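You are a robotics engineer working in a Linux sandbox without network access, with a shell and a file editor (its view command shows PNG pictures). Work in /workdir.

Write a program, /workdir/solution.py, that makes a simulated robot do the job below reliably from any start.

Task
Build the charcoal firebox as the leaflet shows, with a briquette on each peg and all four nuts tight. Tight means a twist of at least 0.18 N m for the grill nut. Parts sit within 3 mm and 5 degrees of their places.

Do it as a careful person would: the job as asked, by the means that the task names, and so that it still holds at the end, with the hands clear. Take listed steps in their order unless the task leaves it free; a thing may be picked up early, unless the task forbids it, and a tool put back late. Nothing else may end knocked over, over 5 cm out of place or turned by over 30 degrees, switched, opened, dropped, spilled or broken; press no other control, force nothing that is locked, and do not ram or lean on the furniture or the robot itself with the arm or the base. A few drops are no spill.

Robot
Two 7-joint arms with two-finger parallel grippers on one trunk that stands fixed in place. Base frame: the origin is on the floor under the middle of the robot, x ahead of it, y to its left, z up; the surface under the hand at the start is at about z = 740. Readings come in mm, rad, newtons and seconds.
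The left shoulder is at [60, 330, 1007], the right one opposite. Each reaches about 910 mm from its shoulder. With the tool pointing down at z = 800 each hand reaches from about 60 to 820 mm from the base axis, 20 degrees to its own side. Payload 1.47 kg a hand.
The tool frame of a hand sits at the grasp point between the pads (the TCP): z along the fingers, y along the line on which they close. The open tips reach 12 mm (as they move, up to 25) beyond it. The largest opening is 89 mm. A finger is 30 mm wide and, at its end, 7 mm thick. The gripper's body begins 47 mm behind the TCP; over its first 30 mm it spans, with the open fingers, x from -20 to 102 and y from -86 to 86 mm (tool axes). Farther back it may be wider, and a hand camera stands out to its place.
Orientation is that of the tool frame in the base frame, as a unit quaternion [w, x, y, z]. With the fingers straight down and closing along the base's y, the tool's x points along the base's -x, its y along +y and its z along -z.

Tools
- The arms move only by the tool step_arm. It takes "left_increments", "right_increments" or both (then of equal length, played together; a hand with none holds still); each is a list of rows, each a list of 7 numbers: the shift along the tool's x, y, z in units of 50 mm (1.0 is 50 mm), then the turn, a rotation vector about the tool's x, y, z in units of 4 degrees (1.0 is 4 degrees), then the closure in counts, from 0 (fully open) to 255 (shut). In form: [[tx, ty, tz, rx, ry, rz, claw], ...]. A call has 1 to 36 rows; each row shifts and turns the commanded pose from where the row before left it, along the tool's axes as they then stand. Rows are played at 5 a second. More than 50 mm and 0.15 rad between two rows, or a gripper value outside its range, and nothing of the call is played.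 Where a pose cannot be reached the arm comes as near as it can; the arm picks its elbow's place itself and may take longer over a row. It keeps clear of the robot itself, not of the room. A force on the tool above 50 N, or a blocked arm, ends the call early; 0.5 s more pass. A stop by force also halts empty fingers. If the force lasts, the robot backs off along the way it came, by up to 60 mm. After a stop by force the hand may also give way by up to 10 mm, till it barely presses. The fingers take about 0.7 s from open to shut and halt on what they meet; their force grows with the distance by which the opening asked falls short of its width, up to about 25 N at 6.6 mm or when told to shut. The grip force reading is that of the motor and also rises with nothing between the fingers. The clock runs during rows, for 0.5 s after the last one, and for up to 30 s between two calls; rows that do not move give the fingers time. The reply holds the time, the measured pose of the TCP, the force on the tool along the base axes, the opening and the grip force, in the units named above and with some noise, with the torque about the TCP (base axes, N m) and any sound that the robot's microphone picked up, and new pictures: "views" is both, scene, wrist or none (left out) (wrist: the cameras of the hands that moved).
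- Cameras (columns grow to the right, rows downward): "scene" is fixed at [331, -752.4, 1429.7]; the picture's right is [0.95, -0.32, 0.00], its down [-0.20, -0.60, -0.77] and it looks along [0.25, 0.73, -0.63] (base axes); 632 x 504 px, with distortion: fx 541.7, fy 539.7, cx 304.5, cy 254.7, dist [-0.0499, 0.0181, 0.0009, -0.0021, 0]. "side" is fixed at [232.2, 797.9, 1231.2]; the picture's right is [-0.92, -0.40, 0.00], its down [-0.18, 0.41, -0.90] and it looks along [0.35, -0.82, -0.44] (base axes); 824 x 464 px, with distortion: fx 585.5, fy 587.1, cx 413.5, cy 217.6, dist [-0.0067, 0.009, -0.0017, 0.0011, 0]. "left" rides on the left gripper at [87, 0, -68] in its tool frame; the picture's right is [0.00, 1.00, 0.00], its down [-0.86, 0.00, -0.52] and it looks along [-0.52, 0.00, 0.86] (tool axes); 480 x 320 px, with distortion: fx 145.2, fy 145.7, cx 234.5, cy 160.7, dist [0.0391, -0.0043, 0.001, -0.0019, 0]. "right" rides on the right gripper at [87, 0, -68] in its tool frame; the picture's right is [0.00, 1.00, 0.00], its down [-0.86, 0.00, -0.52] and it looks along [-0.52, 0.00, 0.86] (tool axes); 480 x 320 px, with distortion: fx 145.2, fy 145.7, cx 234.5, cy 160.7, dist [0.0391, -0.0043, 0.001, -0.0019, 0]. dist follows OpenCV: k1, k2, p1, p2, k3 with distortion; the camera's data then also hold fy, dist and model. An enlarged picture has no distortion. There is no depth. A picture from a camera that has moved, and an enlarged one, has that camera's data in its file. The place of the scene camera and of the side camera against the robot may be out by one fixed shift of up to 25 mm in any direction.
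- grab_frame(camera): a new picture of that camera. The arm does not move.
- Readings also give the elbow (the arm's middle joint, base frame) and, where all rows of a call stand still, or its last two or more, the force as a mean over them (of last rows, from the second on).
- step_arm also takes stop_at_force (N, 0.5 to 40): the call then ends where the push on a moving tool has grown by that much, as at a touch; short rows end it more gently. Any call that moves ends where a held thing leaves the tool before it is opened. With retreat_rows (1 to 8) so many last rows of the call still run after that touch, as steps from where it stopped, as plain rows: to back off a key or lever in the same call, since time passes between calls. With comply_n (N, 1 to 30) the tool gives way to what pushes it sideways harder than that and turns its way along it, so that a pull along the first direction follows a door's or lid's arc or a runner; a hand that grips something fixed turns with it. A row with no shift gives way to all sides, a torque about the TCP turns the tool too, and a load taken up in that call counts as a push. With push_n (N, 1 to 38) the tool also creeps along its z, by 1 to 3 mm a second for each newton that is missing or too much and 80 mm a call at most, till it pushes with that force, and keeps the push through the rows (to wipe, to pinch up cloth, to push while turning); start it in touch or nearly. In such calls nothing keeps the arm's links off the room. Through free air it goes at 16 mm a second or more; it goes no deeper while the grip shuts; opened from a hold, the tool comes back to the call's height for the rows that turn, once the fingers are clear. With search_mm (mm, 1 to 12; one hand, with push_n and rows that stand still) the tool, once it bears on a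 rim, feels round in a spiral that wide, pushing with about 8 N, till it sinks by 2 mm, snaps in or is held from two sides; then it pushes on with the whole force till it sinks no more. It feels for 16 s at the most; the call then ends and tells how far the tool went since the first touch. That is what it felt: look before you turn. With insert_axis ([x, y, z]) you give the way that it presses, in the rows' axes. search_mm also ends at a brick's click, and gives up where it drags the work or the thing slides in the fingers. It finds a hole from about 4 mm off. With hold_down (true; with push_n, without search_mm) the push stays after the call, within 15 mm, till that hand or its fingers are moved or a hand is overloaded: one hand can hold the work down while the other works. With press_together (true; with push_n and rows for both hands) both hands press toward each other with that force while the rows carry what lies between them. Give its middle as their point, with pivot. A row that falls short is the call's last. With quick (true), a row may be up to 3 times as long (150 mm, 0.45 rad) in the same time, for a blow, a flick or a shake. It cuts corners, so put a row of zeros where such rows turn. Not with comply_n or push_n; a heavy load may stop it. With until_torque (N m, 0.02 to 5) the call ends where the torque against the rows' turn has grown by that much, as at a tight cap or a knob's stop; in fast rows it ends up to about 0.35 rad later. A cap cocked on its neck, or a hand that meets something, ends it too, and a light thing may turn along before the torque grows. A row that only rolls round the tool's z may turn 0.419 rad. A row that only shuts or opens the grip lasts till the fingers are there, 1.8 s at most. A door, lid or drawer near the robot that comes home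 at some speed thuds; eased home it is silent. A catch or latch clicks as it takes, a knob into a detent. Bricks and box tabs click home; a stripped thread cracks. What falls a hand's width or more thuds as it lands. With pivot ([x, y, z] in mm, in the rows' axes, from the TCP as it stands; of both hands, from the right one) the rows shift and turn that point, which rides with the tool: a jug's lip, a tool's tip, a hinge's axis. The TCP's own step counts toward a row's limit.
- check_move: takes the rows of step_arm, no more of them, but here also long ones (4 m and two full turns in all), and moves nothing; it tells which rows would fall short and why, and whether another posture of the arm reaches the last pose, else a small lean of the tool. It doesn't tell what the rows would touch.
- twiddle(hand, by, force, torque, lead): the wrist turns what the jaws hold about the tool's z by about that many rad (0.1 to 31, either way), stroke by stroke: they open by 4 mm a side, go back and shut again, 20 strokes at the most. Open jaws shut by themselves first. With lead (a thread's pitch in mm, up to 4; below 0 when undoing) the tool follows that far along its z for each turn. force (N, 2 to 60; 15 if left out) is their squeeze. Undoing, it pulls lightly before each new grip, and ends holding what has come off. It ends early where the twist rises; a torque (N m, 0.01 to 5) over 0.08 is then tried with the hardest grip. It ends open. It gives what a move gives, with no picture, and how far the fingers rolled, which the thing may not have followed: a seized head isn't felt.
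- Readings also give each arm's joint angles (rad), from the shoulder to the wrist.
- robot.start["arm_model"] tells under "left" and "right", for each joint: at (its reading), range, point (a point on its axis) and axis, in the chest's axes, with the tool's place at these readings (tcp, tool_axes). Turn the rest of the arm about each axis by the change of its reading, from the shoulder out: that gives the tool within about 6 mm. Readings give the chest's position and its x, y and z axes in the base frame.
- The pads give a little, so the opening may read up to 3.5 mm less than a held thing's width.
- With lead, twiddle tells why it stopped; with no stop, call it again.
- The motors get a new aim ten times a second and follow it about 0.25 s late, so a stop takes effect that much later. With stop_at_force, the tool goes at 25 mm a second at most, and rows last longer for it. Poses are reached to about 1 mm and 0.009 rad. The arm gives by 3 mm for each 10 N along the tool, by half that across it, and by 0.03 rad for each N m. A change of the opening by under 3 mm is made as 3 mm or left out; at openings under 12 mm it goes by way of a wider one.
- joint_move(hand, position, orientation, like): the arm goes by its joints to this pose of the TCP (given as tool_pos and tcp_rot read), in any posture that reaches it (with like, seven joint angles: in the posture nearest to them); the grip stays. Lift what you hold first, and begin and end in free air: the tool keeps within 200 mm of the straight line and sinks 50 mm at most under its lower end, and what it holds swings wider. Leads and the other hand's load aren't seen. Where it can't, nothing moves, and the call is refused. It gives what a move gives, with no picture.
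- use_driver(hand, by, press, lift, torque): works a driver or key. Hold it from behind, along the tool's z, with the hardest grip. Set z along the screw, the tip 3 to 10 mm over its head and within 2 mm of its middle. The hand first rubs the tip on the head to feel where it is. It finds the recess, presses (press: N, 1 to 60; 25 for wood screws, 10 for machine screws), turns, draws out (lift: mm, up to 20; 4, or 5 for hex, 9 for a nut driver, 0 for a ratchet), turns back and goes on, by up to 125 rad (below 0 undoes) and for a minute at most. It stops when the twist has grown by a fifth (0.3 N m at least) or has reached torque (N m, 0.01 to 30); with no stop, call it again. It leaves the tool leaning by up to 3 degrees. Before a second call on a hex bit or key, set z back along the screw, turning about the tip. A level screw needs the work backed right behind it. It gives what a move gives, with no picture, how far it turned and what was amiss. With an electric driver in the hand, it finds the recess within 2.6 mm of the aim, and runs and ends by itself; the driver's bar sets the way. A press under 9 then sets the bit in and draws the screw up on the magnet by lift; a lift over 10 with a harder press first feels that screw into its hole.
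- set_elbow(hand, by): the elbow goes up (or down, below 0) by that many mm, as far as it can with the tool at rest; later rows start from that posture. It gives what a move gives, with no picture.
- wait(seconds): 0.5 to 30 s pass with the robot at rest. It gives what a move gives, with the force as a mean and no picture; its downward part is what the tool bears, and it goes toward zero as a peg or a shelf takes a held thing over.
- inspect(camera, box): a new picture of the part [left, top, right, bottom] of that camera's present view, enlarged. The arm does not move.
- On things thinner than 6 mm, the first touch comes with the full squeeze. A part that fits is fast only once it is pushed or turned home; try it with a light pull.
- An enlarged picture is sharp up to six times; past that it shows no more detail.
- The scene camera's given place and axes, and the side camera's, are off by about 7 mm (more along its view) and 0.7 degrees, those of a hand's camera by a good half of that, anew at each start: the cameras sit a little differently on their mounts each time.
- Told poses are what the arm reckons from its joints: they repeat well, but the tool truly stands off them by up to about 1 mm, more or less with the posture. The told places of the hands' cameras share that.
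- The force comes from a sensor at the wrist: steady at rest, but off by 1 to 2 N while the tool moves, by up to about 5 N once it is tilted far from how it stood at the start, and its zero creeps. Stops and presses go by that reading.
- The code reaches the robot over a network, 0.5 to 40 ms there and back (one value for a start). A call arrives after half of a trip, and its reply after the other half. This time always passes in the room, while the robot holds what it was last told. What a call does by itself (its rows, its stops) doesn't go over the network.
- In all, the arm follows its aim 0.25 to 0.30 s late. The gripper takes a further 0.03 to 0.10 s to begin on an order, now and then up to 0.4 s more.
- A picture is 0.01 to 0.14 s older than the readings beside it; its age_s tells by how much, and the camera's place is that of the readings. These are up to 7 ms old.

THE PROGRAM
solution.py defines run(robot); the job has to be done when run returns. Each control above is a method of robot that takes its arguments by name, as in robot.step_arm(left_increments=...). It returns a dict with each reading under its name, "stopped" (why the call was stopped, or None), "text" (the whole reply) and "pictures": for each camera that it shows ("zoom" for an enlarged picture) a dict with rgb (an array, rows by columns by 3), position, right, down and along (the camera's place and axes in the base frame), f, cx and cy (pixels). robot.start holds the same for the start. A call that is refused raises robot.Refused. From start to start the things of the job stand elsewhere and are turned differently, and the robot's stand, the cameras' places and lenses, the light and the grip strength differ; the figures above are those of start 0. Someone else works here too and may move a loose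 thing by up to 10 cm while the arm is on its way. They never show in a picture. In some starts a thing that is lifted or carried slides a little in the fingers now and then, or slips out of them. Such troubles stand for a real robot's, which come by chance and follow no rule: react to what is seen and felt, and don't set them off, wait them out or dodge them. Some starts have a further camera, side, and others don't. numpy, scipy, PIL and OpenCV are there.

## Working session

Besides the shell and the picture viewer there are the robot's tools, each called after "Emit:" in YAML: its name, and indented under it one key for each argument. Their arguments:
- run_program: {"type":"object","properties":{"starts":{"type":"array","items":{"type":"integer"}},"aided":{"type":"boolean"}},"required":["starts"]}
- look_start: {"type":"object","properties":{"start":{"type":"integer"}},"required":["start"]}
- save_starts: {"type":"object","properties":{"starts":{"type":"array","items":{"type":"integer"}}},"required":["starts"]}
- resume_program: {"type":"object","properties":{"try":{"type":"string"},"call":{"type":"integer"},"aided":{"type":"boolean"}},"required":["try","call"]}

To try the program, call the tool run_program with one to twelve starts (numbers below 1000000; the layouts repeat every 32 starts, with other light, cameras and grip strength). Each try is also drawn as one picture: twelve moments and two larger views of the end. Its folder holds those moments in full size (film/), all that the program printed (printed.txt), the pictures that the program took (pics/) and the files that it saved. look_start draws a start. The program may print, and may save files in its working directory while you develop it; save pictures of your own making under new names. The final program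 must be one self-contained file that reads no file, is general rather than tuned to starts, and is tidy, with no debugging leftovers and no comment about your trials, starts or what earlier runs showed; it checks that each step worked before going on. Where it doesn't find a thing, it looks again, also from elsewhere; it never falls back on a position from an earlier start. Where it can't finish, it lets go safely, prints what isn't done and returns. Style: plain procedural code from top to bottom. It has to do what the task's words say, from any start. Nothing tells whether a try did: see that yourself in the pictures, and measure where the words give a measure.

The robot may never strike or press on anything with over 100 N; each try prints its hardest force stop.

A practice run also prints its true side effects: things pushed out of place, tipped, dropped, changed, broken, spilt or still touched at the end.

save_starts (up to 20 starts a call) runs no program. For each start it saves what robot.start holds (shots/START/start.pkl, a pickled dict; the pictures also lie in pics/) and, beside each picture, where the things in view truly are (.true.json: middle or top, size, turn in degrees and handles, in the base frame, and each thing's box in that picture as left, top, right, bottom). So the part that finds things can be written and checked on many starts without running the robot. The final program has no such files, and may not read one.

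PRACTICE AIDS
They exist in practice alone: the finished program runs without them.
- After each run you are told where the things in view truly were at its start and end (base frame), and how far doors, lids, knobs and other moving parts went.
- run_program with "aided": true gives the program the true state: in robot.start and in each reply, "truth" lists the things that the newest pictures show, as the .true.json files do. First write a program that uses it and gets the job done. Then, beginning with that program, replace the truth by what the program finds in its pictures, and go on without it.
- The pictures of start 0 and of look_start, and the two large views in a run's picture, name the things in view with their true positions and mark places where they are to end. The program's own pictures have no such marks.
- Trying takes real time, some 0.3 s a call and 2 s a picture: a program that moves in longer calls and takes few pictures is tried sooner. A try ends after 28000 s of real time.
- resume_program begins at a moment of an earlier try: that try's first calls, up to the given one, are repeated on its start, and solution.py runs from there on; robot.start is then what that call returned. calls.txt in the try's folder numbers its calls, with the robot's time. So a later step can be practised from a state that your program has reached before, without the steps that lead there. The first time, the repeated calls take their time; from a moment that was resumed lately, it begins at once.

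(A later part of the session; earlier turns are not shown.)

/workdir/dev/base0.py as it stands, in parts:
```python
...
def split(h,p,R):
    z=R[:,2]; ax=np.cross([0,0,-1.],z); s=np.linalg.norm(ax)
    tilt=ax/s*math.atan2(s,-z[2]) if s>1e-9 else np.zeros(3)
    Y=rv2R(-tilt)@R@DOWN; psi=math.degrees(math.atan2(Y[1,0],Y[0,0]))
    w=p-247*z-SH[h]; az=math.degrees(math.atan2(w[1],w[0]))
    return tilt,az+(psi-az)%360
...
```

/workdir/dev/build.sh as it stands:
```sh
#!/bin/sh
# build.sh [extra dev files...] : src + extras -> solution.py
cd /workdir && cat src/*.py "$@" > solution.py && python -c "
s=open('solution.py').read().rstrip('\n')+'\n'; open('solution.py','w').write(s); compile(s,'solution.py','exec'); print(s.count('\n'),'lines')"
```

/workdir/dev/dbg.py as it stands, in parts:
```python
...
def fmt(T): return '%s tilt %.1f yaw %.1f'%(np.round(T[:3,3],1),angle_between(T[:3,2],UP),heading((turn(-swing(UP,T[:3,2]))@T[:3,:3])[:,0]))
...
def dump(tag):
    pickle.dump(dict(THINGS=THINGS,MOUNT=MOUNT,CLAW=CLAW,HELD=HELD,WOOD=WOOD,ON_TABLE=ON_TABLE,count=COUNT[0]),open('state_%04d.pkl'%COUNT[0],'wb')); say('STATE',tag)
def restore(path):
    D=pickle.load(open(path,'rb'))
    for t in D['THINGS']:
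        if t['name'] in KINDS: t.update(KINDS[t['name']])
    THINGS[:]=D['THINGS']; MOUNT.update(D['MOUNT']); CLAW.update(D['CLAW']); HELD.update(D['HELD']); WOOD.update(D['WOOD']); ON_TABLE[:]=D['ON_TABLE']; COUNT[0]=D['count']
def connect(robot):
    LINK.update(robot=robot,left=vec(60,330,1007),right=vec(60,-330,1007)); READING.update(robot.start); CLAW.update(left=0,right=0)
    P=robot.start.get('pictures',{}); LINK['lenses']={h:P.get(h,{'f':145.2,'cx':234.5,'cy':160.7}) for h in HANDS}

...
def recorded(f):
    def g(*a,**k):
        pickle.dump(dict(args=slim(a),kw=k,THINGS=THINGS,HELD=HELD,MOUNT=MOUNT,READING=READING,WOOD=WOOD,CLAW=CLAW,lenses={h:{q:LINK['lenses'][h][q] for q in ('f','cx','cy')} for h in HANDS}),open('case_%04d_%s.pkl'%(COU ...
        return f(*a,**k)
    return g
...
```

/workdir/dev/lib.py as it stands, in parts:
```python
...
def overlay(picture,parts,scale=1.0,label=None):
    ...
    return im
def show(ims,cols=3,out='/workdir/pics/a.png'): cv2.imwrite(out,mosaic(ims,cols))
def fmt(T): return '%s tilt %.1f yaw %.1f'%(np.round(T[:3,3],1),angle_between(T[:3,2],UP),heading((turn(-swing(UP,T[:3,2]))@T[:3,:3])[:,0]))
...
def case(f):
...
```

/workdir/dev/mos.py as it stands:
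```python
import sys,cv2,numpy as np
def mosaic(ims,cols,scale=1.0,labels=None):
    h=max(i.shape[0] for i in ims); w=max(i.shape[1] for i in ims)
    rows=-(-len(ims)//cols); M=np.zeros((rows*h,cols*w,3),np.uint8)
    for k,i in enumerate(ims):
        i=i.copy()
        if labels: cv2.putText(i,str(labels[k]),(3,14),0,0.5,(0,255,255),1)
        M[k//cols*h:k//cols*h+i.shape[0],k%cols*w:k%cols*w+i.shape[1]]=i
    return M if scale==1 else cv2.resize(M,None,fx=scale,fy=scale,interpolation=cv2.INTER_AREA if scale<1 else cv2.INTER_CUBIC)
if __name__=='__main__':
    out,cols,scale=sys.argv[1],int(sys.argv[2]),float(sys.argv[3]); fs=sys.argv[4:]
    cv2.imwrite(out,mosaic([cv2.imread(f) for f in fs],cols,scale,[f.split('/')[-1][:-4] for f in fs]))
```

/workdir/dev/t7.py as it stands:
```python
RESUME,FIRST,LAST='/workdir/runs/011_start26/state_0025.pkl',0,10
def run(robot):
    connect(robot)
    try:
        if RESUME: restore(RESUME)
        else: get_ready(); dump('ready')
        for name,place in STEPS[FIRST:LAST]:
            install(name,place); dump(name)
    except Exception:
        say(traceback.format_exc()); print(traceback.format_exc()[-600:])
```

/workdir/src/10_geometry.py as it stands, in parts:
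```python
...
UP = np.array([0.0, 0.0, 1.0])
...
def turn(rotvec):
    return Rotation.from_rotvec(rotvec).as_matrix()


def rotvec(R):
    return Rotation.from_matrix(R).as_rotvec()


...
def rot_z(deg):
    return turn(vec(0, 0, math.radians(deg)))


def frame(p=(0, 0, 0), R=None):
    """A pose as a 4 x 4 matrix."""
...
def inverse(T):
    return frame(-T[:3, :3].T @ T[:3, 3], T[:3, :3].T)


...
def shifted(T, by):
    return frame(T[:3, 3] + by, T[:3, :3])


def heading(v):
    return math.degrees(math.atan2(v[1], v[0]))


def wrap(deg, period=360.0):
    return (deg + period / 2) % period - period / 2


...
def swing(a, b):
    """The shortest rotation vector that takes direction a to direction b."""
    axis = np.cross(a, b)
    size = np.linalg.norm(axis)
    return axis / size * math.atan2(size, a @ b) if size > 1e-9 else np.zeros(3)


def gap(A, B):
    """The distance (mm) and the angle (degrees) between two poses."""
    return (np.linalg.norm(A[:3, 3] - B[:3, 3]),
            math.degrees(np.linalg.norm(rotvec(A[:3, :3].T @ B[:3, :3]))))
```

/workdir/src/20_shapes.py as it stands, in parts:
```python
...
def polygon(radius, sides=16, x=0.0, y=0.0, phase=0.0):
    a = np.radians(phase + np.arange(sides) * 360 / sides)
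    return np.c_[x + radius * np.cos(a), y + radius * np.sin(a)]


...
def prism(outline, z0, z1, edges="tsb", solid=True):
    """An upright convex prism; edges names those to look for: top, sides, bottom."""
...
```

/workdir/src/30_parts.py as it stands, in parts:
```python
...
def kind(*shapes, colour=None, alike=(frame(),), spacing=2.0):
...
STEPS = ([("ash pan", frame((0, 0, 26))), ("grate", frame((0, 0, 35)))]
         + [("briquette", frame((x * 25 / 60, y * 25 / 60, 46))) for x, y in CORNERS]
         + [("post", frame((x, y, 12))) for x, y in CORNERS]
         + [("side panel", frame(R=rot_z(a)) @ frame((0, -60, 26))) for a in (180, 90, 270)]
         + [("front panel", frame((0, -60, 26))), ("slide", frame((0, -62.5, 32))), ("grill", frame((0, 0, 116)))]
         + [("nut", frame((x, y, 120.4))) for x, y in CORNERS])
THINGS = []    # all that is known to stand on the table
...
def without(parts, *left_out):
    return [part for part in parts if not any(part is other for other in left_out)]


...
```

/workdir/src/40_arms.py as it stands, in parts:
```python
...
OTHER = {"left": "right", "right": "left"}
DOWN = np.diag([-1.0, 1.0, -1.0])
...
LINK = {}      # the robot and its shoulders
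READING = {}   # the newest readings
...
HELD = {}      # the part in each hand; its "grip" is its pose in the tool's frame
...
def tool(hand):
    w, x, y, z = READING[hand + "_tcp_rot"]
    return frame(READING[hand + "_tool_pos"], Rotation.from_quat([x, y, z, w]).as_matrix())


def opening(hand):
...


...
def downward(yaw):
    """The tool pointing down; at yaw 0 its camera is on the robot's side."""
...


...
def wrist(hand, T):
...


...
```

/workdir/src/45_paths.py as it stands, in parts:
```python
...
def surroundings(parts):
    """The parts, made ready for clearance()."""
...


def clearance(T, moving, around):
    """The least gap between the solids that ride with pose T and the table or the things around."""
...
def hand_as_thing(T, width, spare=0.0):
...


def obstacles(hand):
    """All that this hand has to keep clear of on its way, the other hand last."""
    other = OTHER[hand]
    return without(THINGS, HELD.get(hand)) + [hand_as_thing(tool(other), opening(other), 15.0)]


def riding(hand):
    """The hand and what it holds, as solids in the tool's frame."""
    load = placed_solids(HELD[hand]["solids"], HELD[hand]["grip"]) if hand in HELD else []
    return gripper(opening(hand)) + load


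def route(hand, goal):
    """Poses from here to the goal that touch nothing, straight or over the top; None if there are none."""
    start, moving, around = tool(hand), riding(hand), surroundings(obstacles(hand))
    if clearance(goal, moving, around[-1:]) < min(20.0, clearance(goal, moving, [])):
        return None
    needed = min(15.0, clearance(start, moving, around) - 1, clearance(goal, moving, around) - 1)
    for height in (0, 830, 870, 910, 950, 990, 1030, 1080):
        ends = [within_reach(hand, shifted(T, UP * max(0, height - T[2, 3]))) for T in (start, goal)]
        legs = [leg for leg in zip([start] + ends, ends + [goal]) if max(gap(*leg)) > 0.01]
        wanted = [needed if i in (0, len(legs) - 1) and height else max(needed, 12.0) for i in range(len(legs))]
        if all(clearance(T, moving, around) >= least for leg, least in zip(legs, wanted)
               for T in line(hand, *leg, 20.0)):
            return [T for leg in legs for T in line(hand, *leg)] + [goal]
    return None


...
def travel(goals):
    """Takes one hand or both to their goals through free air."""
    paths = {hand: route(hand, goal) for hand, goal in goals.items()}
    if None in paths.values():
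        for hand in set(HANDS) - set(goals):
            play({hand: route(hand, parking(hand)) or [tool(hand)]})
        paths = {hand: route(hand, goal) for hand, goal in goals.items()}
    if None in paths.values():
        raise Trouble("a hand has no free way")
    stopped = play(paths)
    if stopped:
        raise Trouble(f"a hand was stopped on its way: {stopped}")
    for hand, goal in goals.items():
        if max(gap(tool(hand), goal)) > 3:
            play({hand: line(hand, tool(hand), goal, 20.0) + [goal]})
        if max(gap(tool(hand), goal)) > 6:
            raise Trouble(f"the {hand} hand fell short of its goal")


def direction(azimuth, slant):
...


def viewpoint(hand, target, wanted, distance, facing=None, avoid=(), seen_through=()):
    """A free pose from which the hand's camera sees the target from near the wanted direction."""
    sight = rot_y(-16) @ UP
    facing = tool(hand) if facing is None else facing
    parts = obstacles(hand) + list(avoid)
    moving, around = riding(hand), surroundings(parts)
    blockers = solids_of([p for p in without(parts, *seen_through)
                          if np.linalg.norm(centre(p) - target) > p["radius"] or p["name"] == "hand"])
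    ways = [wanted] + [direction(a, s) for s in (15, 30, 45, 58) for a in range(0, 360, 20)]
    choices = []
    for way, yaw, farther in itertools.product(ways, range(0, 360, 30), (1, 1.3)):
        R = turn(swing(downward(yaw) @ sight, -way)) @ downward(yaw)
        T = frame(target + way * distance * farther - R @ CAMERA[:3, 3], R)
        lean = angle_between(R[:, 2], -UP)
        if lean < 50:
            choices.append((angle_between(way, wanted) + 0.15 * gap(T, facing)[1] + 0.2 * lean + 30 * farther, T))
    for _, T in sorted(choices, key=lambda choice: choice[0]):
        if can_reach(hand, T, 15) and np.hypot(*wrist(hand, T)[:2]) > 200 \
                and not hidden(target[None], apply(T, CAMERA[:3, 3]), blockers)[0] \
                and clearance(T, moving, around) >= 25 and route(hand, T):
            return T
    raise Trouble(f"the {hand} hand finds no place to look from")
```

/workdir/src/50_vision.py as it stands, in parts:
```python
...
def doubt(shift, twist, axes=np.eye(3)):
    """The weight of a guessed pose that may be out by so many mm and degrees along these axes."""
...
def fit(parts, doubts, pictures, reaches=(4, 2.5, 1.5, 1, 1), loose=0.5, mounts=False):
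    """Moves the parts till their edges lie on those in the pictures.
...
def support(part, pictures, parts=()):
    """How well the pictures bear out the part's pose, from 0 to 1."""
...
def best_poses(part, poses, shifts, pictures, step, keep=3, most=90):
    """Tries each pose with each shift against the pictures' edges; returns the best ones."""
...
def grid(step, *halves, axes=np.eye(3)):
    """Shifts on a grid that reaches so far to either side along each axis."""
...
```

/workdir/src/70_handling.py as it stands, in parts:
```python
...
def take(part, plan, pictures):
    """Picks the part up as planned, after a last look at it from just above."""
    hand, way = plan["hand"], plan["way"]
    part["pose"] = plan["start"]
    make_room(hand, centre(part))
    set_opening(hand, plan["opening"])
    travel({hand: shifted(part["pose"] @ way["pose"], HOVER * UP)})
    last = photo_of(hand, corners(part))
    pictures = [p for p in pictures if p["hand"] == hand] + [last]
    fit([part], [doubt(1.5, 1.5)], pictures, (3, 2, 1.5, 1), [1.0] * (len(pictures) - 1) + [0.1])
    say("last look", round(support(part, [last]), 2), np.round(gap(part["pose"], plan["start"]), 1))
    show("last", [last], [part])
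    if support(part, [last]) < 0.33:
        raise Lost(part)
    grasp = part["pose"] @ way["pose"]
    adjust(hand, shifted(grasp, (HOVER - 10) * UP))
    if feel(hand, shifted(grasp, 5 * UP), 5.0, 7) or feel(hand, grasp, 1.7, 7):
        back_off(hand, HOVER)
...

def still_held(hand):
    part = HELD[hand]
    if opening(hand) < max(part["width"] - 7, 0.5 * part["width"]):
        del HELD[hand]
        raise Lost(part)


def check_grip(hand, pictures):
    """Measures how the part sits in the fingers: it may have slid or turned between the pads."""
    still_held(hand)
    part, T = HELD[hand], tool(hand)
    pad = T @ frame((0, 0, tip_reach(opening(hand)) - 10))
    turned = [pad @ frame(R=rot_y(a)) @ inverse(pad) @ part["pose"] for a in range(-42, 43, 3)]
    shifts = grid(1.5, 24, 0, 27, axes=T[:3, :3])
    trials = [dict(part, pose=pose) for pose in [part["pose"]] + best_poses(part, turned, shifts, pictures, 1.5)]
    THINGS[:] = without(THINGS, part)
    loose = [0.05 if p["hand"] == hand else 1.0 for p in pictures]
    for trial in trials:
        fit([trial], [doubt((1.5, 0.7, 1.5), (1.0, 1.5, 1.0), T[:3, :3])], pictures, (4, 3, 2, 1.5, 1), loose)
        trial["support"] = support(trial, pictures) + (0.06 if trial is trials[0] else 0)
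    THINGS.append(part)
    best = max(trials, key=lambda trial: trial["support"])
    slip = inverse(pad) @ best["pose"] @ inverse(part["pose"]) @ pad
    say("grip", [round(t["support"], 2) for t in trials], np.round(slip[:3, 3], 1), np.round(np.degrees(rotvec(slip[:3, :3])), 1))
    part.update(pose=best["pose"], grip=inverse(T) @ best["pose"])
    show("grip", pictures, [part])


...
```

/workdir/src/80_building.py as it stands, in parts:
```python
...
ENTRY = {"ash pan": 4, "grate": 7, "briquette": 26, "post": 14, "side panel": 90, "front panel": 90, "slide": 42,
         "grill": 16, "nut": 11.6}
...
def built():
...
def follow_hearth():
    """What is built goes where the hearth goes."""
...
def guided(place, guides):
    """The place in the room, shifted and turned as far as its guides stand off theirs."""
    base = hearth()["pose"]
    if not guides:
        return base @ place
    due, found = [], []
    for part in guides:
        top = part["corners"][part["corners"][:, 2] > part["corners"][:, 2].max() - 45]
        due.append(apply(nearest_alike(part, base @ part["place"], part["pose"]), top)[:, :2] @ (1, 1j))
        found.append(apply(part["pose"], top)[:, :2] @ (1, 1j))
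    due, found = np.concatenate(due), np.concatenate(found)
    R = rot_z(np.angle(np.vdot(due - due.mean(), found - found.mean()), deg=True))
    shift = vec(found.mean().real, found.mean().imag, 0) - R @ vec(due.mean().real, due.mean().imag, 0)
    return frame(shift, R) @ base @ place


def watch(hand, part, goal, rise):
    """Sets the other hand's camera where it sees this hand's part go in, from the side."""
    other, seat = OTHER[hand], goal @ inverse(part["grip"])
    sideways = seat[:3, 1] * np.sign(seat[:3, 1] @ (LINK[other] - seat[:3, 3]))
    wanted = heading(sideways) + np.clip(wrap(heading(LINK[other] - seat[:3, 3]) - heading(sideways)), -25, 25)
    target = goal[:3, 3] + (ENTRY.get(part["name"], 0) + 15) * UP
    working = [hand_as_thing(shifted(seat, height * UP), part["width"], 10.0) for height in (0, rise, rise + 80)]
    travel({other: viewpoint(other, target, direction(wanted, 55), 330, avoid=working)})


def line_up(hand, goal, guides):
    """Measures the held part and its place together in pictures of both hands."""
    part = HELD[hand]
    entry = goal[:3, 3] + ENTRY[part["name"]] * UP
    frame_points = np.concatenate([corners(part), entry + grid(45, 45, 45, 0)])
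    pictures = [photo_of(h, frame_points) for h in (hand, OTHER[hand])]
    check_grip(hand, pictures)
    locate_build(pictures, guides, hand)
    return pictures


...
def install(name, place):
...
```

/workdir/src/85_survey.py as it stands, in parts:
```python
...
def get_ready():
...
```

View /workdir/pics/a.png

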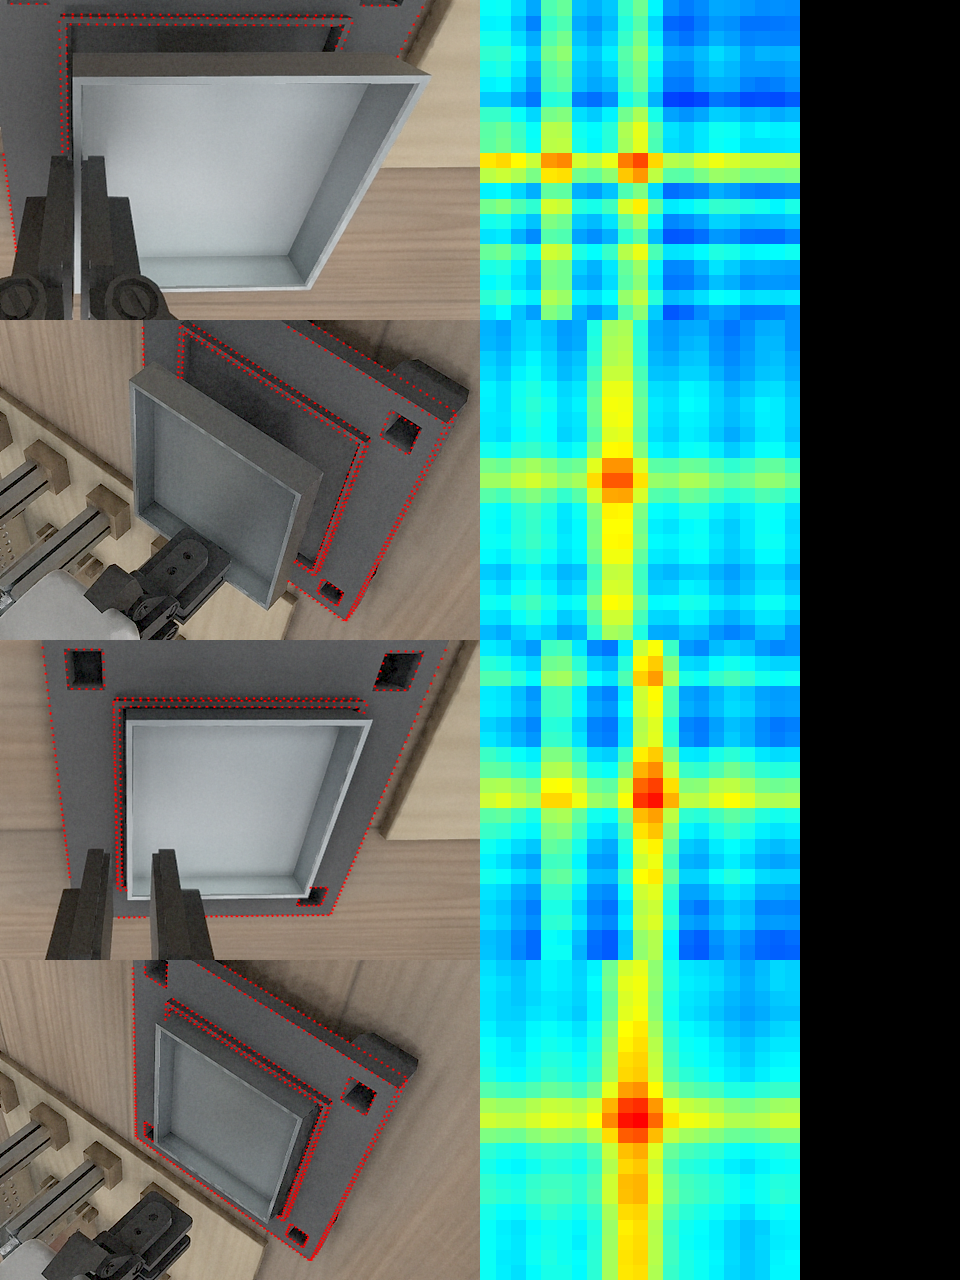

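```bash
cd /workdir; python - <<'E'
s=open('src/50_vision.py').read()
s+='''def refine(part, weight, poses, pictures, loose=0.5, reaches=(2.5, 1.5, 1, 1)):
    """Fits the part from its pose and from these others, and keeps the fit that is borne out best."""
    trials = []
    for rank, pose in enumerate([part["pose"]] + poses):
        part["pose"] = pose
        fit([part], [weight], pictures, reaches, loose)
        trials.append((support(part, pictures), rank, part["pose"]))
    part["support"], _, part["pose"] = max(trials, key=lambda trial: trial[0] + 0.04 * (trial[1] == 0))
    say("refine", part["name"], [(round(t[0], 2), round(gap(t[2], trials[0][2])[0], 1)) for t in trials])
    return part["support"]


'''
open('src/50_vision.py','w').write(s)
s=open('src/70_handling.py').read()
a=s.index('    trials = [dict(part, pose=pose) for pose in [part["pose"]] + best'); b=s.index('    show("grip"')
s=s[:a]+'''    before = part["pose"]
    refine(part, doubt((1.5, 0.7, 1.5), (1.0, 1.5, 1.0), T[:3, :3]), best_poses(part, turned, shifts, pictures, 1.5),
           pictures, trust(hand, pictures))
    slip = inverse(pad) @ part["pose"] @ inverse(before) @ pad
    say("grip", np.round(slip[:3, 3], 1), np.round(np.degrees(rotvec(slip[:3, :3])), 1))
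    part["grip"] = inverse(T) @ part["pose"]
'''+s[b:]
s=s.replace('''def still_held(hand):''','''def trust(hand, pictures):
    """How far each camera may stand off its told place, as reckoned from this hand."""
    return [0.05 if picture["hand"] == hand else 1.0 for picture in pictures]


def still_held(hand):''')
s=s.replace('''pictures, (3, 2, 1.5, 1), [1.0]''','''pictures, (2.5, 1.5, 1, 1), [1.0]''')
open('src/70_handling.py','w').write(s)
s=open('src/80_building.py').read()
a=s.index('    loose = [0.05 if'); b=s.index('    for part in guides:\n        part["sits"]')
s=s[:a]+'''    loose = trust(hand, pictures)
    turned = [before @ frame(R=rot_z(a)) for a in (-1.5, 0, 1.5)]
    refine(base, doubt((1.5, 1.5, 0.5), (0.1, 0.1, 0.5)),
           best_poses(base, turned, grid(0.8, 6, 6, 0), pictures, 0.8, keep=2, most=200), pictures, loose)
    follow_hearth()
    for part in guides:
        refine(part, doubt((1, 1, 0.5), 1), best_poses(part, [part["pose"]], grid(0.7, 4, 4, 0), pictures, 0.7),
               pictures, loose)
    fit([base] + guides + held, [doubt((1, 1, 0.5), (0.1, 0.1, 0.5))] + [doubt((1, 1, 0.5), 1)] * len(guides)
        + [doubt((1, 0.7, 1), 1, tool(hand)[:3, :3])] * len(held), pictures, (2, 1.5, 1, 1), loose)
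'''+s[b:]
open('src/80_building.py','w').write(s)
s=open('dev/dbg.py').read()
open('dev/dbg.py','w').write(s)
s=open('dev/lib.py').read()
s=s.replace("def show(ims,cols=3,out='/workdir/pics/a.png'): cv2.imwrite(out,mosaic(ims,cols))","""SHOWN=[]
def say(*a): print(*a)
def show(ims,cols=3,out='/workdir/pics/a.png',skip=()):
    if isinstance(ims,str):
        keep=list(THINGS); THINGS[:]=without(THINGS,*skip); SHOWN.extend(overlay(p,out,label=ims) for p in cols); THINGS[:]=keep
    else: cv2.imwrite(out,mosaic(ims,cols))""")
open('dev/lib.py','w').write(s)
E
dev/build.sh dev/dbg.py dev/t7.py
```

```text
1517 lines
```

Emit:
resume_program:
  try: "011_start26"
  call: 25

```text
start 26: the program ran to its end; ended at 146 s after 85 calls; force stops 0; side effects: fb coal0 is still touched; picture: runs/016_start26/film.png
truly, at the start (base frame, mm): cast iron hearth middle [520.0, 149.0, 755.0], turned -90.0 degrees; corner post middle [580.0, 305.0, 810.0], turned -90.0 degrees; corner post middle [642.0, 305.0, 810.0], turned -90.0 degrees; corner post middle [704.0, 305.0, 810.0], turned -90.0 degrees; corner post middle [766.0, 305.0, 810.0], turned -90.0 degrees; side panel middle [672.0, 455.0, 792.0], turned -90.0 degrees; side panel middle [720.0, 455.0, 792.0], turned -90.0 degrees; side panel middle [768.0, 455.0, 792.0], turned -90.0 degrees; front panel middle [621.0, 455.0, 792.0], turned -90.0 degrees; draft slide middle [398.0, 517.0, 744.0], turned -54.0 degrees; ash pan middle [537.0, -5.0, 756.0], turned -90.0 degrees; fire grate middle [537.0, -126.0, 766.0], turned -90.0 degrees; hex briquette middle [526.0, -208.0, 768.0], turned -143.0 degrees; hex briquette middle [686.0, -170.0, 768.0], turned 168.0 degrees; hex briquette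 middle [631.0, -166.0, 768.0], turned 89.0 degrees; hex briquette middle [731.0, -275.0, 760.0], turned -131.0 degrees
truly, at the end (base frame, mm): cast iron hearth middle [520.0, 149.0, 755.0], turned -90.0 degrees; corner post middle [580.0, 305.0, 810.0], turned -90.0 degrees; corner post middle [642.0, 305.0, 810.0], turned -90.0 degrees; corner post middle [704.0, 305.0, 810.0], turned -90.0 degrees; corner post middle [766.0, 305.0, 810.0], turned -90.0 degrees; side panel middle [672.0, 455.0, 792.0], turned -90.0 degrees; side panel middle [720.0, 455.0, 792.0], turned -90.0 degrees; side panel middle [768.0, 455.0, 792.0], turned -90.0 degrees; front panel middle [621.0, 455.0, 792.0], turned -90.0 degrees; draft slide middle [398.0, 517.0, 744.0], turned -54.0 degrees; ash pan middle [521.0, 149.0, 774.0], turned -90.0 degrees; fire grate middle [520.0, 150.0, 793.0], turned -90.0 degrees; hex briquette middle [547.0, 125.0, 853.0], turned -91.0 degrees; hex briquette middle [686.0, -170.0, 768.0], turned 168.0 degrees; hex briquette middle [631.0, -166.0, 768.0], turned 89.0 degrees; hex briquette middle [731.0, -275.0, 760.0], turned -131.0 degrees
1415, in install
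    put_in(plan["hand"], place, plan["goal"])
    ~~~~~~^^^^^^^^^^^^^^^^^^^^^^^^^^^^^^^^^^^
  File "solution.py", line 1393, in put_in
    watch(hand, part, goal, rise)
    ~~~~~^^^^^^^^^^^^^^^^^^^^^^^^
  File "solution.py", line 1337, in watch
    travel({other: viewpoint(other, target, direction(wanted, 55), 330, avoid=working)})
    ~~~~~~^^^^^^^^^^^^^^^^^^^^^^^^^^^^^^^^^^^^^^^^^^^^^^^^^^^^^^^^^^^^^^^^^^^^^^^^^^^^^^
  File "solution.py", line 552, in travel
    raise Trouble(f"the {hand} hand fell short of its goal")
<run_path>.Trouble: the left hand fell short of its goal
```

```bash
cd /workdir; grep -v adjust runs/016_start26/log.txt | head -48 | cut -c1-170
```

```text
  30   51.8 refit ash pan [0.65] [-0.2 -0.4  0.6] [537.3  -4.6 748.1] tilt 0.1 yaw 90.1
  30   51.8 plan ash pan left 4.6 16.0 [537.3  39.4 780.5] tilt 0.1 yaw -179.9 [520.4 193.6 798.6] tilt 0.1 yaw 179.8
  33   55.0 last look 0.74 [0.6 0.1]
  38   60.4 feel left None [-0.1  1.   0.3] [-0.3 -0.1  0. ]
  39   61.8 feel left None [ 0.  -0.2  0.1] [ 0.1 -0.2 -0.1]
  40   62.9 shut 2.2 2
  41   64.7 feel left None [-0.1 -0.2 -0.1] [ 0.2 -0.1 -1.2]
  43   65.6 refine ash pan [(0.53, 0.0), (0.72, 1.5), (0.34, 3.7), (0.62, 2.6)]
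  43   65.6 grip [ 0.4 -0.4  0.6] [ 1.1  0.1 -0. ]
  47   71.2 refine ash pan [(0.68, 0.0), (0.68, 0.0), (0.43, 1.3), (0.44, 1.3)]
  47   71.2 grip [ 0.3  0.2 -0.3] [0.5 0.  0. ]
  47   71.2 refine hearth [(0.59, 0.0), (0.59, 0.0), (0.42, 1.6)]
  47   71.2 build [0.22 0.06] [0.59, 0.68] [-0.3  0.3 -0.2] []
  53   78.7 feel left None [ 0.4 -0.   1.4] [-0.7  0.3  1.8]
  53   78.7 short -0.2
  57   80.8 refine hearth [(0.64, 0.0), (0.64, 0.0), (0.63, 0.1)]
  57   80.8 refine ash pan [(0.63, 0.0), (0.67, 0.1)]
  57   80.8 build [0.37 0.03] [0.63, 0.67] [-0.6  0.2 -0.3] [array([ 0.5,  0.8, -0. ])]
  57   80.8 STATE ash pan
  61   87.3 refit grate [0.68] [-0.3 -0.1 -0. ] [ 537.1 -125.9  748.3] tilt 0.2 yaw -0.0
  61   87.3 plan grate right 0.7 88.8 [ 537.  -125.8  780.2] tilt 0.2 yaw -135.0 [519.8 149.5 806.9] tilt 0.0 yaw -135.2
  64   90.0 last look 0.69 [0.5 0.1]
  70   96.0 feel right None [-0.5  0.2 -1. ] [-0.1 -0.1 -0.2]
  71   97.1 feel right None [-0.3  0.4  0.6] [-0.1 -0.4  0. ]
  72   98.5 shut 78.8 78.8
  73  100.2 feel right None [-0.6 -0.3 -0.5] [ 0.   0.  -2.8]
  75  101.2 refine grate [(0.7, 0.0), (0.7, 0.1), (0.7, 0.1), (0.7, 0.3)]
  75  101.2 grip [ 0.1 -0.3  0.9] [-0.1 -0.2 -0. ]
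  80  109.4 refine grate [(0.62, 0.0), (0.62, 0.0), (0.63, 0.0), (0.62, 0.0)]
  80  109.4 grip [-0.3 -0.2 -0.1] [-0.1 -0.1 -0.1]
  80  109.4 refine hearth [(0.6, 0.0), (0.6, 0.0), (0.37, 1.1)]
  80  109.4 refine ash pan [(0.72, 0.0), (0.72, 0.0)]
  80  109.4 build [0.41 0.1 ] [0.6, 0.72, 0.62] [0.2 0.1 0.3] [array([ 0.6,  0.5, -0.1])]
  86  117.5 feel right None [-0.2 -0.3  1.7] [-0.6 -0.9  0.7]
  86  117.5 short -0.1
  90  119.6 refine hearth [(0.63, 0.0), (0.63, 0.0), (0.58, 2.2)]
  90  119.6 refine grate [(0.64, 0.0), (0.64, 0.0)]
  90  119.6 build [0.58 0.04] [0.63, 0.63] [ 0.1  0.1 -0.4] [array([-0.5,  0.1,  0.2])]
  90  119.6 STATE grate
  94  125.3 refit briquette [0.62, 0.62] [-0.3  0.2  0.4] [ 526.6 -207.4  746.8] tilt 0.1 yaw 37.6
  94  125.3 plan briquette right 0.8 47.0 [ 526.4 -207.3  792.3] tilt 0.1 yaw -172.4 [545.2 124.5 831.1] tilt 0.1 yaw -120.2
  97  128.9 last look 0.63 [0.7 0.1]
 102  134.1 feel right None [ 0.6 -0.2  0.3] [ 0.  -0.3 -0.3]
 103  135.5 feel right None [ 0.5  0.2 -0.2] [-0.2 -0.1  0. ]
 104  136.8 shut 32.9 33
 105  138.6 feel right None [ 0.1 -0.6  0.1] [-0.1 -0.6 -1.1]
 107  139.5 refine briquette [(0.56, 0.0), (0.57, 0.1), (0.56, 0.1), (0.55, 0.2)]
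 107  139.5 grip [-0.9 -0.2 -0.4] [ 0.3 -0.6  0.2]
```

```bash
cd /workdir; ls runs/016_start26/film; python - <<'E'
import cv2
im=cv2.imread('/workdir/runs/016_start26/film.png'); cv2.imwrite('/workdir/pics/a.png',im[600:,:640])
E
```

```text
00_41s.png
01_46s.png
02_58s.png
03_63s.png
04_79s.png
05_85s.png
06_96s.png
07_101s.png
08_118s.png
09_125s.png
10_140s.png
11_146s.png
```

View /workdir/pics/a.png

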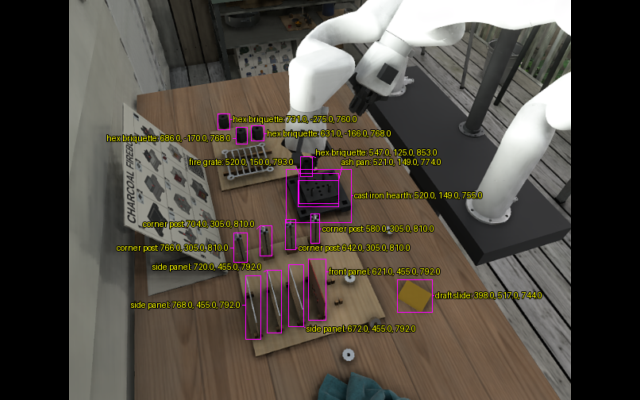

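```bash
cd /workdir; cat > dev/t7.py <<'E'
RESUME,FIRST,LAST='/workdir/runs/016_start26/state_0090.pkl',2,10
def run(robot):
    connect(robot)
    try:
        if RESUME: restore(RESUME)
        else: get_ready(); dump('ready')
        for name,place in STEPS[FIRST:LAST]:
            install(name,place); dump(name)
    except Exception:
        say(traceback.format_exc()); print(traceback.format_exc()[-100:])
E
python - <<'E'
s=open('/workdir/src/45_paths.py').read()
s=s.replace('''        if max(gap(tool(hand), goal)) > 3:
''','''        if max(gap(tool(hand), goal)) > 3:
            say("off goal", hand, fmt(goal @ frame(R=DOWN)), fmt(tool(hand) @ frame(R=DOWN)), READING["text"][:900])
''')
open('/workdir/src/45_paths.py','w').write(s)
E
dev/build.sh dev/dbg.py dev/t7.py
```

```text
1518 lines
```

Emit:
resume_program:
  try: "016_start26"
  call: 90

```text
start 26: the program ran to its end; ended at 142 s after 18 calls; force stops 0; side effects: fb coal0 is still touched; picture: runs/017_start26/film.png
truly, at the start (base frame, mm): cast iron hearth middle [520.0, 149.0, 755.0], turned -90.0 degrees; corner post middle [580.0, 305.0, 810.0], turned -90.0 degrees; corner post middle [642.0, 305.0, 810.0], turned -90.0 degrees; corner post middle [704.0, 305.0, 810.0], turned -90.0 degrees; corner post middle [766.0, 305.0, 810.0], turned -90.0 degrees; side panel middle [672.0, 455.0, 792.0], turned -90.0 degrees; side panel middle [720.0, 455.0, 792.0], turned -90.0 degrees; side panel middle [768.0, 455.0, 792.0], turned -90.0 degrees; front panel middle [621.0, 455.0, 792.0], turned -90.0 degrees; draft slide middle [398.0, 517.0, 744.0], turned -54.0 degrees; ash pan middle [537.0, -5.0, 756.0], turned -90.0 degrees; fire grate middle [537.0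, -126.0, 766.0], turned -90.0 degrees; hex briquette middle [526.0, -208.0, 768.0], turned -143.0 degrees; hex briquette middle [686.0, -170.0, 768.0], turned 168.0 degrees; hex briquette middle [631.0, -166.0, 768.0], turned 89.0 degrees; hex briquette middle [731.0, -275.0, 760.0], turned -131.0 degrees
truly, at the end (base frame, mm): cast iron hearth middle [520.0, 149.0, 755.0], turned -90.0 degrees; corner post middle [580.0, 305.0, 810.0], turned -90.0 degrees; corner post middle [642.0, 305.0, 810.0], turned -90.0 degrees; corner post middle [704.0, 305.0, 810.0], turned -90.0 degrees; corner post middle [766.0, 305.0, 810.0], turned -90.0 degrees; side panel middle [672.0, 455.0, 792.0], turned -90.0 degrees; side panel middle [720.0, 455.0, 792.0], turned -90.0 degrees; side panel middle [768.0, 455.0, 792.0], turned -90.0 degrees; front panel middle [621.0, 455.0, 792.0], turned -90.0 degrees; draft slide middle [398.0, 517.0, 744.0], turned -54.0 degrees; ash pan middle [521.0, 149.0, 774.0], turned -90.0 degrees; fire grate middle [520.0, 150.0, 793.0], turned -90.0 degrees; hex briquette middle [545.0, 125.0, 852.0], turned -90.0 degrees; hex briquette middle [686.0, -170.0, 768.0], turned 168.0 degrees; hex briquette middle [631.0, -166.0, 768.0], turned 89.0 degrees; hex briquette middle [731.0, -275.0, 760.0], turned -131.0 degrees
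f"the {hand} hand fell short of its goal")
<run_path>.Trouble: the left hand fell short of its goal
```

```bash
cd /workdir; grep -v "adjust\|feel" runs/017_start26/log.txt | head -40 | cut -c1-900
```

```text
  94  125.0 refit briquette [0.61, 0.62] [-0.3 -0.   0.5] [ 526.5 -207.5  746.9] tilt 0.1 yaw 37.6
  94  125.0 plan briquette right 0.8 47.0 [ 526.4 -207.5  792.4] tilt 0.1 yaw -172.4 [545.2 124.5 831.1] tilt 0.1 yaw -120.2
  97  128.7 last look 0.6 [1.  0.1]
 102  134.9 shut 32.9 33
 105  137.6 refine briquette [(0.57, 0.0), (0.57, 0.0), (0.54, 0.6), (0.53, 0.4)]
 105  137.6 grip [ 0.4 -0.1  0.4] [0.2 0.5 0.1]
 107  141.5 off goal left [ 455.2   27.1 1037.7] tilt 31.4 yaw 84.0 [ 398.2  101.3 1007.6] tilt 33.4 yaw 80.3 t: 141.5
left_tool_pos: [398.2, 101.3, 1007.6]
left_tcp_rot: [0.257, -0.618, 0.732, -0.128]
left_wrist_force: [0.2, -0.3, 0.4]
left_moment: [0.03, 0.06, 0.02]
left_gripper_width: 12.9
left_gripper_force: 0.0
left_joint angles: [0.944, -0.449, -0.112, 2.482, -0.714, 0.934, -0.515]
left_elbow: [17.9, 398.2, 1293.8]
left hand out of reach, approached as far as the arm can: row 2 (row 2: the arm would meet the other arm; short by 16.0 mm and 0.052 rad)
right_tool_pos: [544.9, 124.2, 878.2]
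right_tcp_rot: [0.004, 0.866, 0.499, -0.002]
right_wrist_force: [-0.4, -0.2, -0.7]
right_moment: [0.04, -0.07, 0.0]
right_gripper_width: 32.9
right_gripper_force: 27.9
right_joint angles: [-2.03, -0.864, 2.534, 1.154, 0.464, 1.264, -0.511]
right_elbow: [198.0, -119.1, 1165.1]
left joints allow a turn about the tool's z of: [2.618, -1.396]
chest position: [0.2, -0.0, 1007.1]
chest axes: [[1.0, -0.0001, 0.0]
 108  142.3 Traceback (most recent call last):
  File "solution.py", line 1516, in run
    install(name,place); dump(name)
    ~~~~~~~^^^^^^^^^^^^
  File "solution.py", line 1416, in install
    put_in(plan["hand"], place, plan["goal"])
    ~~~~~~^^^^^^^^^^^^^^^^^^^^^^^^^^^^^^^^^^^
  File "solution.py", line 1394, in put_in
    watch(hand, part, goal, rise)
    ~~~~~^^^^^^^^^^^^^^^^^^^^^^^^
  File "solution.py", line 1338, in watch
    travel({other: viewpoint(other, target, direction(wanted, 55), 330, avoid=working)})
    ~~~~~~^^^^^^^^^^^^^^^^^^^^^^^^^^^^^^^^^^^^^^^^^^^^^^^^^^^^^^^^^^^^^^^^^^^^^^^^^^^^^^
```

```bash
cd /workdir; python - <<'E'
s=open('src/45_paths.py').read()
s=s.replace('''def obstacles(hand):
    """All that this hand has to keep clear of on its way, the other hand last."""
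    other = OTHER[hand]
    return without(THINGS, HELD.get(hand)) + [hand_as_thing(tool(other), opening(other), 15.0)]
''','''def obstacles(hand):
    """All that this hand has to keep clear of on its way, the other arm last."""
    other = OTHER[hand]
    begin = LINK[other] + wrist(other, tool(other))
    along = READING[other + "_elbow"] - begin
    forearm = {"name": "hand", "pose": frame(begin, turn(swing(UP, along))),
               **kind(prism(polygon(80, 8), -60, np.linalg.norm(along), ""), spacing=12.0)}
    return without(THINGS, HELD.get(hand)) + [hand_as_thing(tool(other), opening(other), 15.0), forearm]
''')
s=s.replace("around[-1:]","around[-2:]")
s=s.replace('''fmt(tool(hand) @ frame(R=DOWN)), READING["text"][:900])''','''fmt(tool(hand) @ frame(R=DOWN)), READING[hand + "_joint angles"], [l for l in READING["text"].split("\\n") if "reach" in l])''')
open('src/45_paths.py','w').write(s)
s=open('src/80_building.py').read()
a=s.index('def watch'); b=s.index('def line_up')
s=s[:a]+'''def watch(hand, part, goal, rise):
    """Sets the other hand's camera where it sees this hand's part go in, from its own side."""
    other, seat = OTHER[hand], goal @ inverse(part["grip"])
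    side = 1 if other == "left" else -1
    azimuth = side * np.clip(120 + wrap(side * heading(seat[:3, 1]) - 120, 180), 75, 140)
    target = goal[:3, 3] + (ENTRY[part["name"]] + 15) * UP
    working = [hand_as_thing(shifted(seat, height * UP), part["width"], 10.0) for height in (0, rise, rise + 80)]
    travel({other: viewpoint(other, target, direction(azimuth, 55), 330, avoid=working)})


'''+s[b:]
open('src/80_building.py','w').write(s)
E
dev/build.sh dev/dbg.py dev/t7.py
```

```text
1522 lines
```

Emit:
resume_program:
  try: "016_start26"
  call: 90

```text
start 26: the program ran to its end; ended at 140 s after 16 calls; force stops 0; side effects: fb coal0 is still touched; picture: runs/018_start26/film.png
truly, at the start (base frame, mm): cast iron hearth middle [520.0, 149.0, 755.0], turned -90.0 degrees; corner post middle [580.0, 305.0, 810.0], turned -90.0 degrees; corner post middle [642.0, 305.0, 810.0], turned -90.0 degrees; corner post middle [704.0, 305.0, 810.0], turned -90.0 degrees; corner post middle [766.0, 305.0, 810.0], turned -90.0 degrees; side panel middle [672.0, 455.0, 792.0], turned -90.0 degrees; side panel middle [720.0, 455.0, 792.0], turned -90.0 degrees; side panel middle [768.0, 455.0, 792.0], turned -90.0 degrees; front panel middle [621.0, 455.0, 792.0], turned -90.0 degrees; draft slide middle [398.0, 517.0, 744.0], turned -54.0 degrees; ash pan middle [537.0, -5.0, 756.0], turned -90.0 degrees; fire grate middle [537.0, -126.0, 766.0], turned -90.0 degrees; hex briquette middle [526.0, -208.0, 768.0], turned -143.0 degrees; hex briquette middle [686.0, -170.0, 768.0], turned 168.0 degrees; hex briquette middle [631.0, -166.0, 768.0], turned 89.0 degrees; hex briquette middle [731.0, -275.0, 760.0], turned -131.0 degrees
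truly, at the end (base frame, mm): cast iron hearth middle [520.0, 149.0, 755.0], turned -90.0 degrees; corner post middle [580.0, 305.0, 810.0], turned -90.0 degrees; corner post middle [642.0, 305.0, 810.0], turned -90.0 degrees; corner post middle [704.0, 305.0, 810.0], turned -90.0 degrees; corner post middle [766.0, 305.0, 810.0], turned -90.0 degrees; side panel middle [672.0, 455.0, 792.0], turned -90.0 degrees; side panel middle [720.0, 455.0, 792.0], turned -90.0 degrees; side panel middle [768.0, 455.0, 792.0], turned -90.0 degrees; front panel middle [621.0, 455.0, 792.0], turned -90.0 degrees; draft slide middle [398.0, 517.0, 744.0], turned -54.0 degrees; ash pan middle [521.0, 149.0, 774.0], turned -90.0 degrees; fire grate middle [520.0, 150.0, 793.0], turned -90.0 degrees; hex briquette middle [546.0, 125.0, 852.0], turned -90.0 degrees; hex briquette middle [686.0, -170.0, 768.0], turned 168.0 degrees; hex briquette middle [631.0, -166.0, 768.0], turned 89.0 degrees; hex briquette middle [731.0, -275.0, 760.0], turned -131.0 degrees
d} hand finds no place to look from")
<run_path>.Trouble: the left hand finds no place to look from
```

```bash
cd /workdir; grep -v "adjust\|feel .* None\|refine" runs/018_start26/log.txt | cut -c1-200
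```

```text
  94  125.0 refit briquette [0.63, 0.63] [-0.6  0.3  0.3] [ 526.2 -207.2  746.7] tilt 0.2 yaw 37.8
  94  125.0 plan briquette right 0.8 47.0 [ 526.1 -207.1  792.2] tilt 0.2 yaw -172.2 [545.2 124.5 831.1] tilt 0.1 yaw -120.2
  97  128.6 last look 0.61 [0.9 0.1]
 102  134.8 shut 32.9 33
 105  137.5 grip [ 0.3 -0.3 -0.8] [ 0.  -1.9  0.2]
 106  140.2 Traceback (most recent call last):
  File "solution.py", line 1520, in run
    install(name,place); dump(name)
    ~~~~~~~^^^^^^^^^^^^
  File "solution.py", line 1420, in install
    put_in(plan["hand"], place, plan["goal"])
    ~~~~~~^^^^^^^^^^^^^^^^^^^^^^^^^^^^^^^^^^^
  File "solution.py", line 1398, in put_in
    watch(hand, part, goal, rise)
    ~~~~~^^^^^^^^^^^^^^^^^^^^^^^^
  File "solution.py", line 1342, in watch
    travel({other: viewpoint(other, target, direction(azimuth, 55), 330, avoid=working)})
                   ~~~~~~~~~^^^^^^^^^^^^^^^^^^^^^^^^^^^^^^^^^^^^^^^^^^^^^^^^^^^^^^^^^^^
  File "solution.py", line 585, in viewpoint
    raise Trouble(f"the {hand} hand finds no place to look from")
<run_path>.Trouble: the left hand finds no place to look from
```

```bash
cd /workdir; python - <<'E'
s=open('src/45_paths.py').read()
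s=s.replace('''    parts = obstacles(hand) + list(avoid)
    moving, around = riding(hand), surroundings(parts)
''','''    parts = obstacles(hand)
    moving, around = riding(hand), surroundings(parts + list(avoid))
''')
open('src/45_paths.py','w').write(s)
s=open('src/80_building.py').read()
s=s.replace('''    target = goal[:3, 3] + (ENTRY[part["name"]] + 15) * UP
''','''    target = goal[:3, 3] + (rise - 8) * UP
''')
s=s.replace("330, avoid=working)","330, avoid=working, seen_through=built())")
open('src/80_building.py','w').write(s)
s=open('dev/t7.py').read()
s=s.replace("say(traceback.format_exc());","say(traceback.format_exc()); recorded(crash)();")
open('dev/t7.py','w').write(s)
open('dev/dbg.py','a').write("def crash(): dump('crash')\n")
E
dev/build.sh dev/dbg.py dev/t7.py
```

```text
1523 lines
```

Emit:
resume_program:
  try: "016_start26"
  call: 90

```text
start 26: the program ran to its end; ended at 139 s after 15 calls; force stops 0; side effects: fb coal0 is still touched; picture: runs/019_start26/film.png
truly, at the start (base frame, mm): cast iron hearth middle [520.0, 149.0, 755.0], turned -90.0 degrees; corner post middle [580.0, 305.0, 810.0], turned -90.0 degrees; corner post middle [642.0, 305.0, 810.0], turned -90.0 degrees; corner post middle [704.0, 305.0, 810.0], turned -90.0 degrees; corner post middle [766.0, 305.0, 810.0], turned -90.0 degrees; side panel middle [672.0, 455.0, 792.0], turned -90.0 degrees; side panel middle [720.0, 455.0, 792.0], turned -90.0 degrees; side panel middle [768.0, 455.0, 792.0], turned -90.0 degrees; front panel middle [621.0, 455.0, 792.0], turned -90.0 degrees; draft slide middle [398.0, 517.0, 744.0], turned -54.0 degrees; ash pan middle [537.0, -5.0, 756.0], turned -90.0 degrees; fire grate middle [537.0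, -126.0, 766.0], turned -90.0 degrees; hex briquette middle [526.0, -208.0, 768.0], turned -143.0 degrees; hex briquette middle [686.0, -170.0, 768.0], turned 168.0 degrees; hex briquette middle [631.0, -166.0, 768.0], turned 89.0 degrees; hex briquette middle [731.0, -275.0, 760.0], turned -131.0 degrees
truly, at the end (base frame, mm): cast iron hearth middle [520.0, 149.0, 755.0], turned -90.0 degrees; corner post middle [580.0, 305.0, 810.0], turned -90.0 degrees; corner post middle [642.0, 305.0, 810.0], turned -90.0 degrees; corner post middle [704.0, 305.0, 810.0], turned -90.0 degrees; corner post middle [766.0, 305.0, 810.0], turned -90.0 degrees; side panel middle [672.0, 455.0, 792.0], turned -90.0 degrees; side panel middle [720.0, 455.0, 792.0], turned -90.0 degrees; side panel middle [768.0, 455.0, 792.0], turned -90.0 degrees; front panel middle [621.0, 455.0, 792.0], turned -90.0 degrees; draft slide middle [398.0, 517.0, 744.0], turned -54.0 degrees; ash pan middle [521.0, 149.0, 774.0], turned -90.0 degrees; fire grate middle [520.0, 150.0, 793.0], turned -90.0 degrees; hex briquette middle [545.0, 124.0, 853.0], turned -90.0 degrees; hex briquette middle [686.0, -170.0, 768.0], turned 168.0 degrees; hex briquette middle [631.0, -166.0, 768.0], turned 89.0 degrees; hex briquette middle [731.0, -275.0, 760.0], turned -131.0 degrees
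d} hand finds no place to look from")
<run_path>.Trouble: the left hand finds no place to look from
```

```bash
cd /workdir; grep -v "adjust\|feel .* None\|refine" runs/019_start26/log.txt | cut -c1-200
```

```text
  94  125.0 refit briquette [0.63, 0.63] [-0.4  0.2  0.4] [ 526.4 -207.4  746.8] tilt 0.2 yaw 37.8
  94  125.0 plan briquette right 0.8 47.0 [ 526.3 -207.3  792.3] tilt 0.2 yaw -172.2 [545.2 124.5 831.1] tilt 0.1 yaw -120.2
  97  128.6 last look 0.6 [0.8 0.1]
 101  134.0 shut 32.9 33
 104  136.7 grip [-0.5 -0.4 -0.4] [ 0.1 -0.2  0.2]
 105  139.3 Traceback (most recent call last):
  File "solution.py", line 1521, in run
    install(name,place); dump(name)
    ~~~~~~~^^^^^^^^^^^^
  File "solution.py", line 1420, in install
    put_in(plan["hand"], place, plan["goal"])
    ~~~~~~^^^^^^^^^^^^^^^^^^^^^^^^^^^^^^^^^^^
  File "solution.py", line 1398, in put_in
    watch(hand, part, goal, rise)
    ~~~~~^^^^^^^^^^^^^^^^^^^^^^^^
  File "solution.py", line 1342, in watch
    travel({other: viewpoint(other, target, direction(azimuth, 55), 330, avoid=working, seen_through=built())})
                   ~~~~~~~~~^^^^^^^^^^^^^^^^^^^^^^^^^^^^^^^^^^^^^^^^^^^^^^^^^^^^^^^^^^^^^^^^^^^^^^^^^^^^^^^^^
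  File "solution.py", line 585, in viewpoint
    raise Trouble(f"the {hand} hand finds no place to look from")
<run_path>.Trouble: the left hand finds no place to look from

 105  139.3 STATE crash
```

```bash
cd /workdir/dev; cat > c3.py <<'E'
from lib import *
case(glob.glob('../runs/019_start26/case_*crash*')[0])
h='left'; print(fmt(tool(h)@frame(R=DOWN)))
moving,around=riding(h),surroundings(obstacles(h))
print([ (p['name'],round(clearance(tool(h),moving,[a]),1)) for p,a in zip(obstacles(h),around) if clearance(tool(h),moving,[a])<30])
G=frame((450,350,1000),downward(150)); print(clearance(G,moving,around), route(h,G) is not None)
f=obstacles(h)[-1]; print(fmt(f['pose']),f['radius'],f['corners'].min(0),f['corners'].max(0), READING['right_elbow'])
E
python c3.py
```

```text
[358.4 152.6 987.1] tilt 40.1 yaw 77.6
[]
30.0 True
[ 542.8  123.2 1124.9] tilt 84.1 yaw 0.0 255.8247465240135 [-80. -80. -60.] [ 80.    80.   425.99] [196.0, -120.2, 1168.9]
```

```bash
cd /workdir; sed -i 's/seen_through=built())/seen_through=built() + [part])/' src/80_building.py; dev/build.sh dev/dbg.py dev/t7.py
```

```text
1523 lines
```

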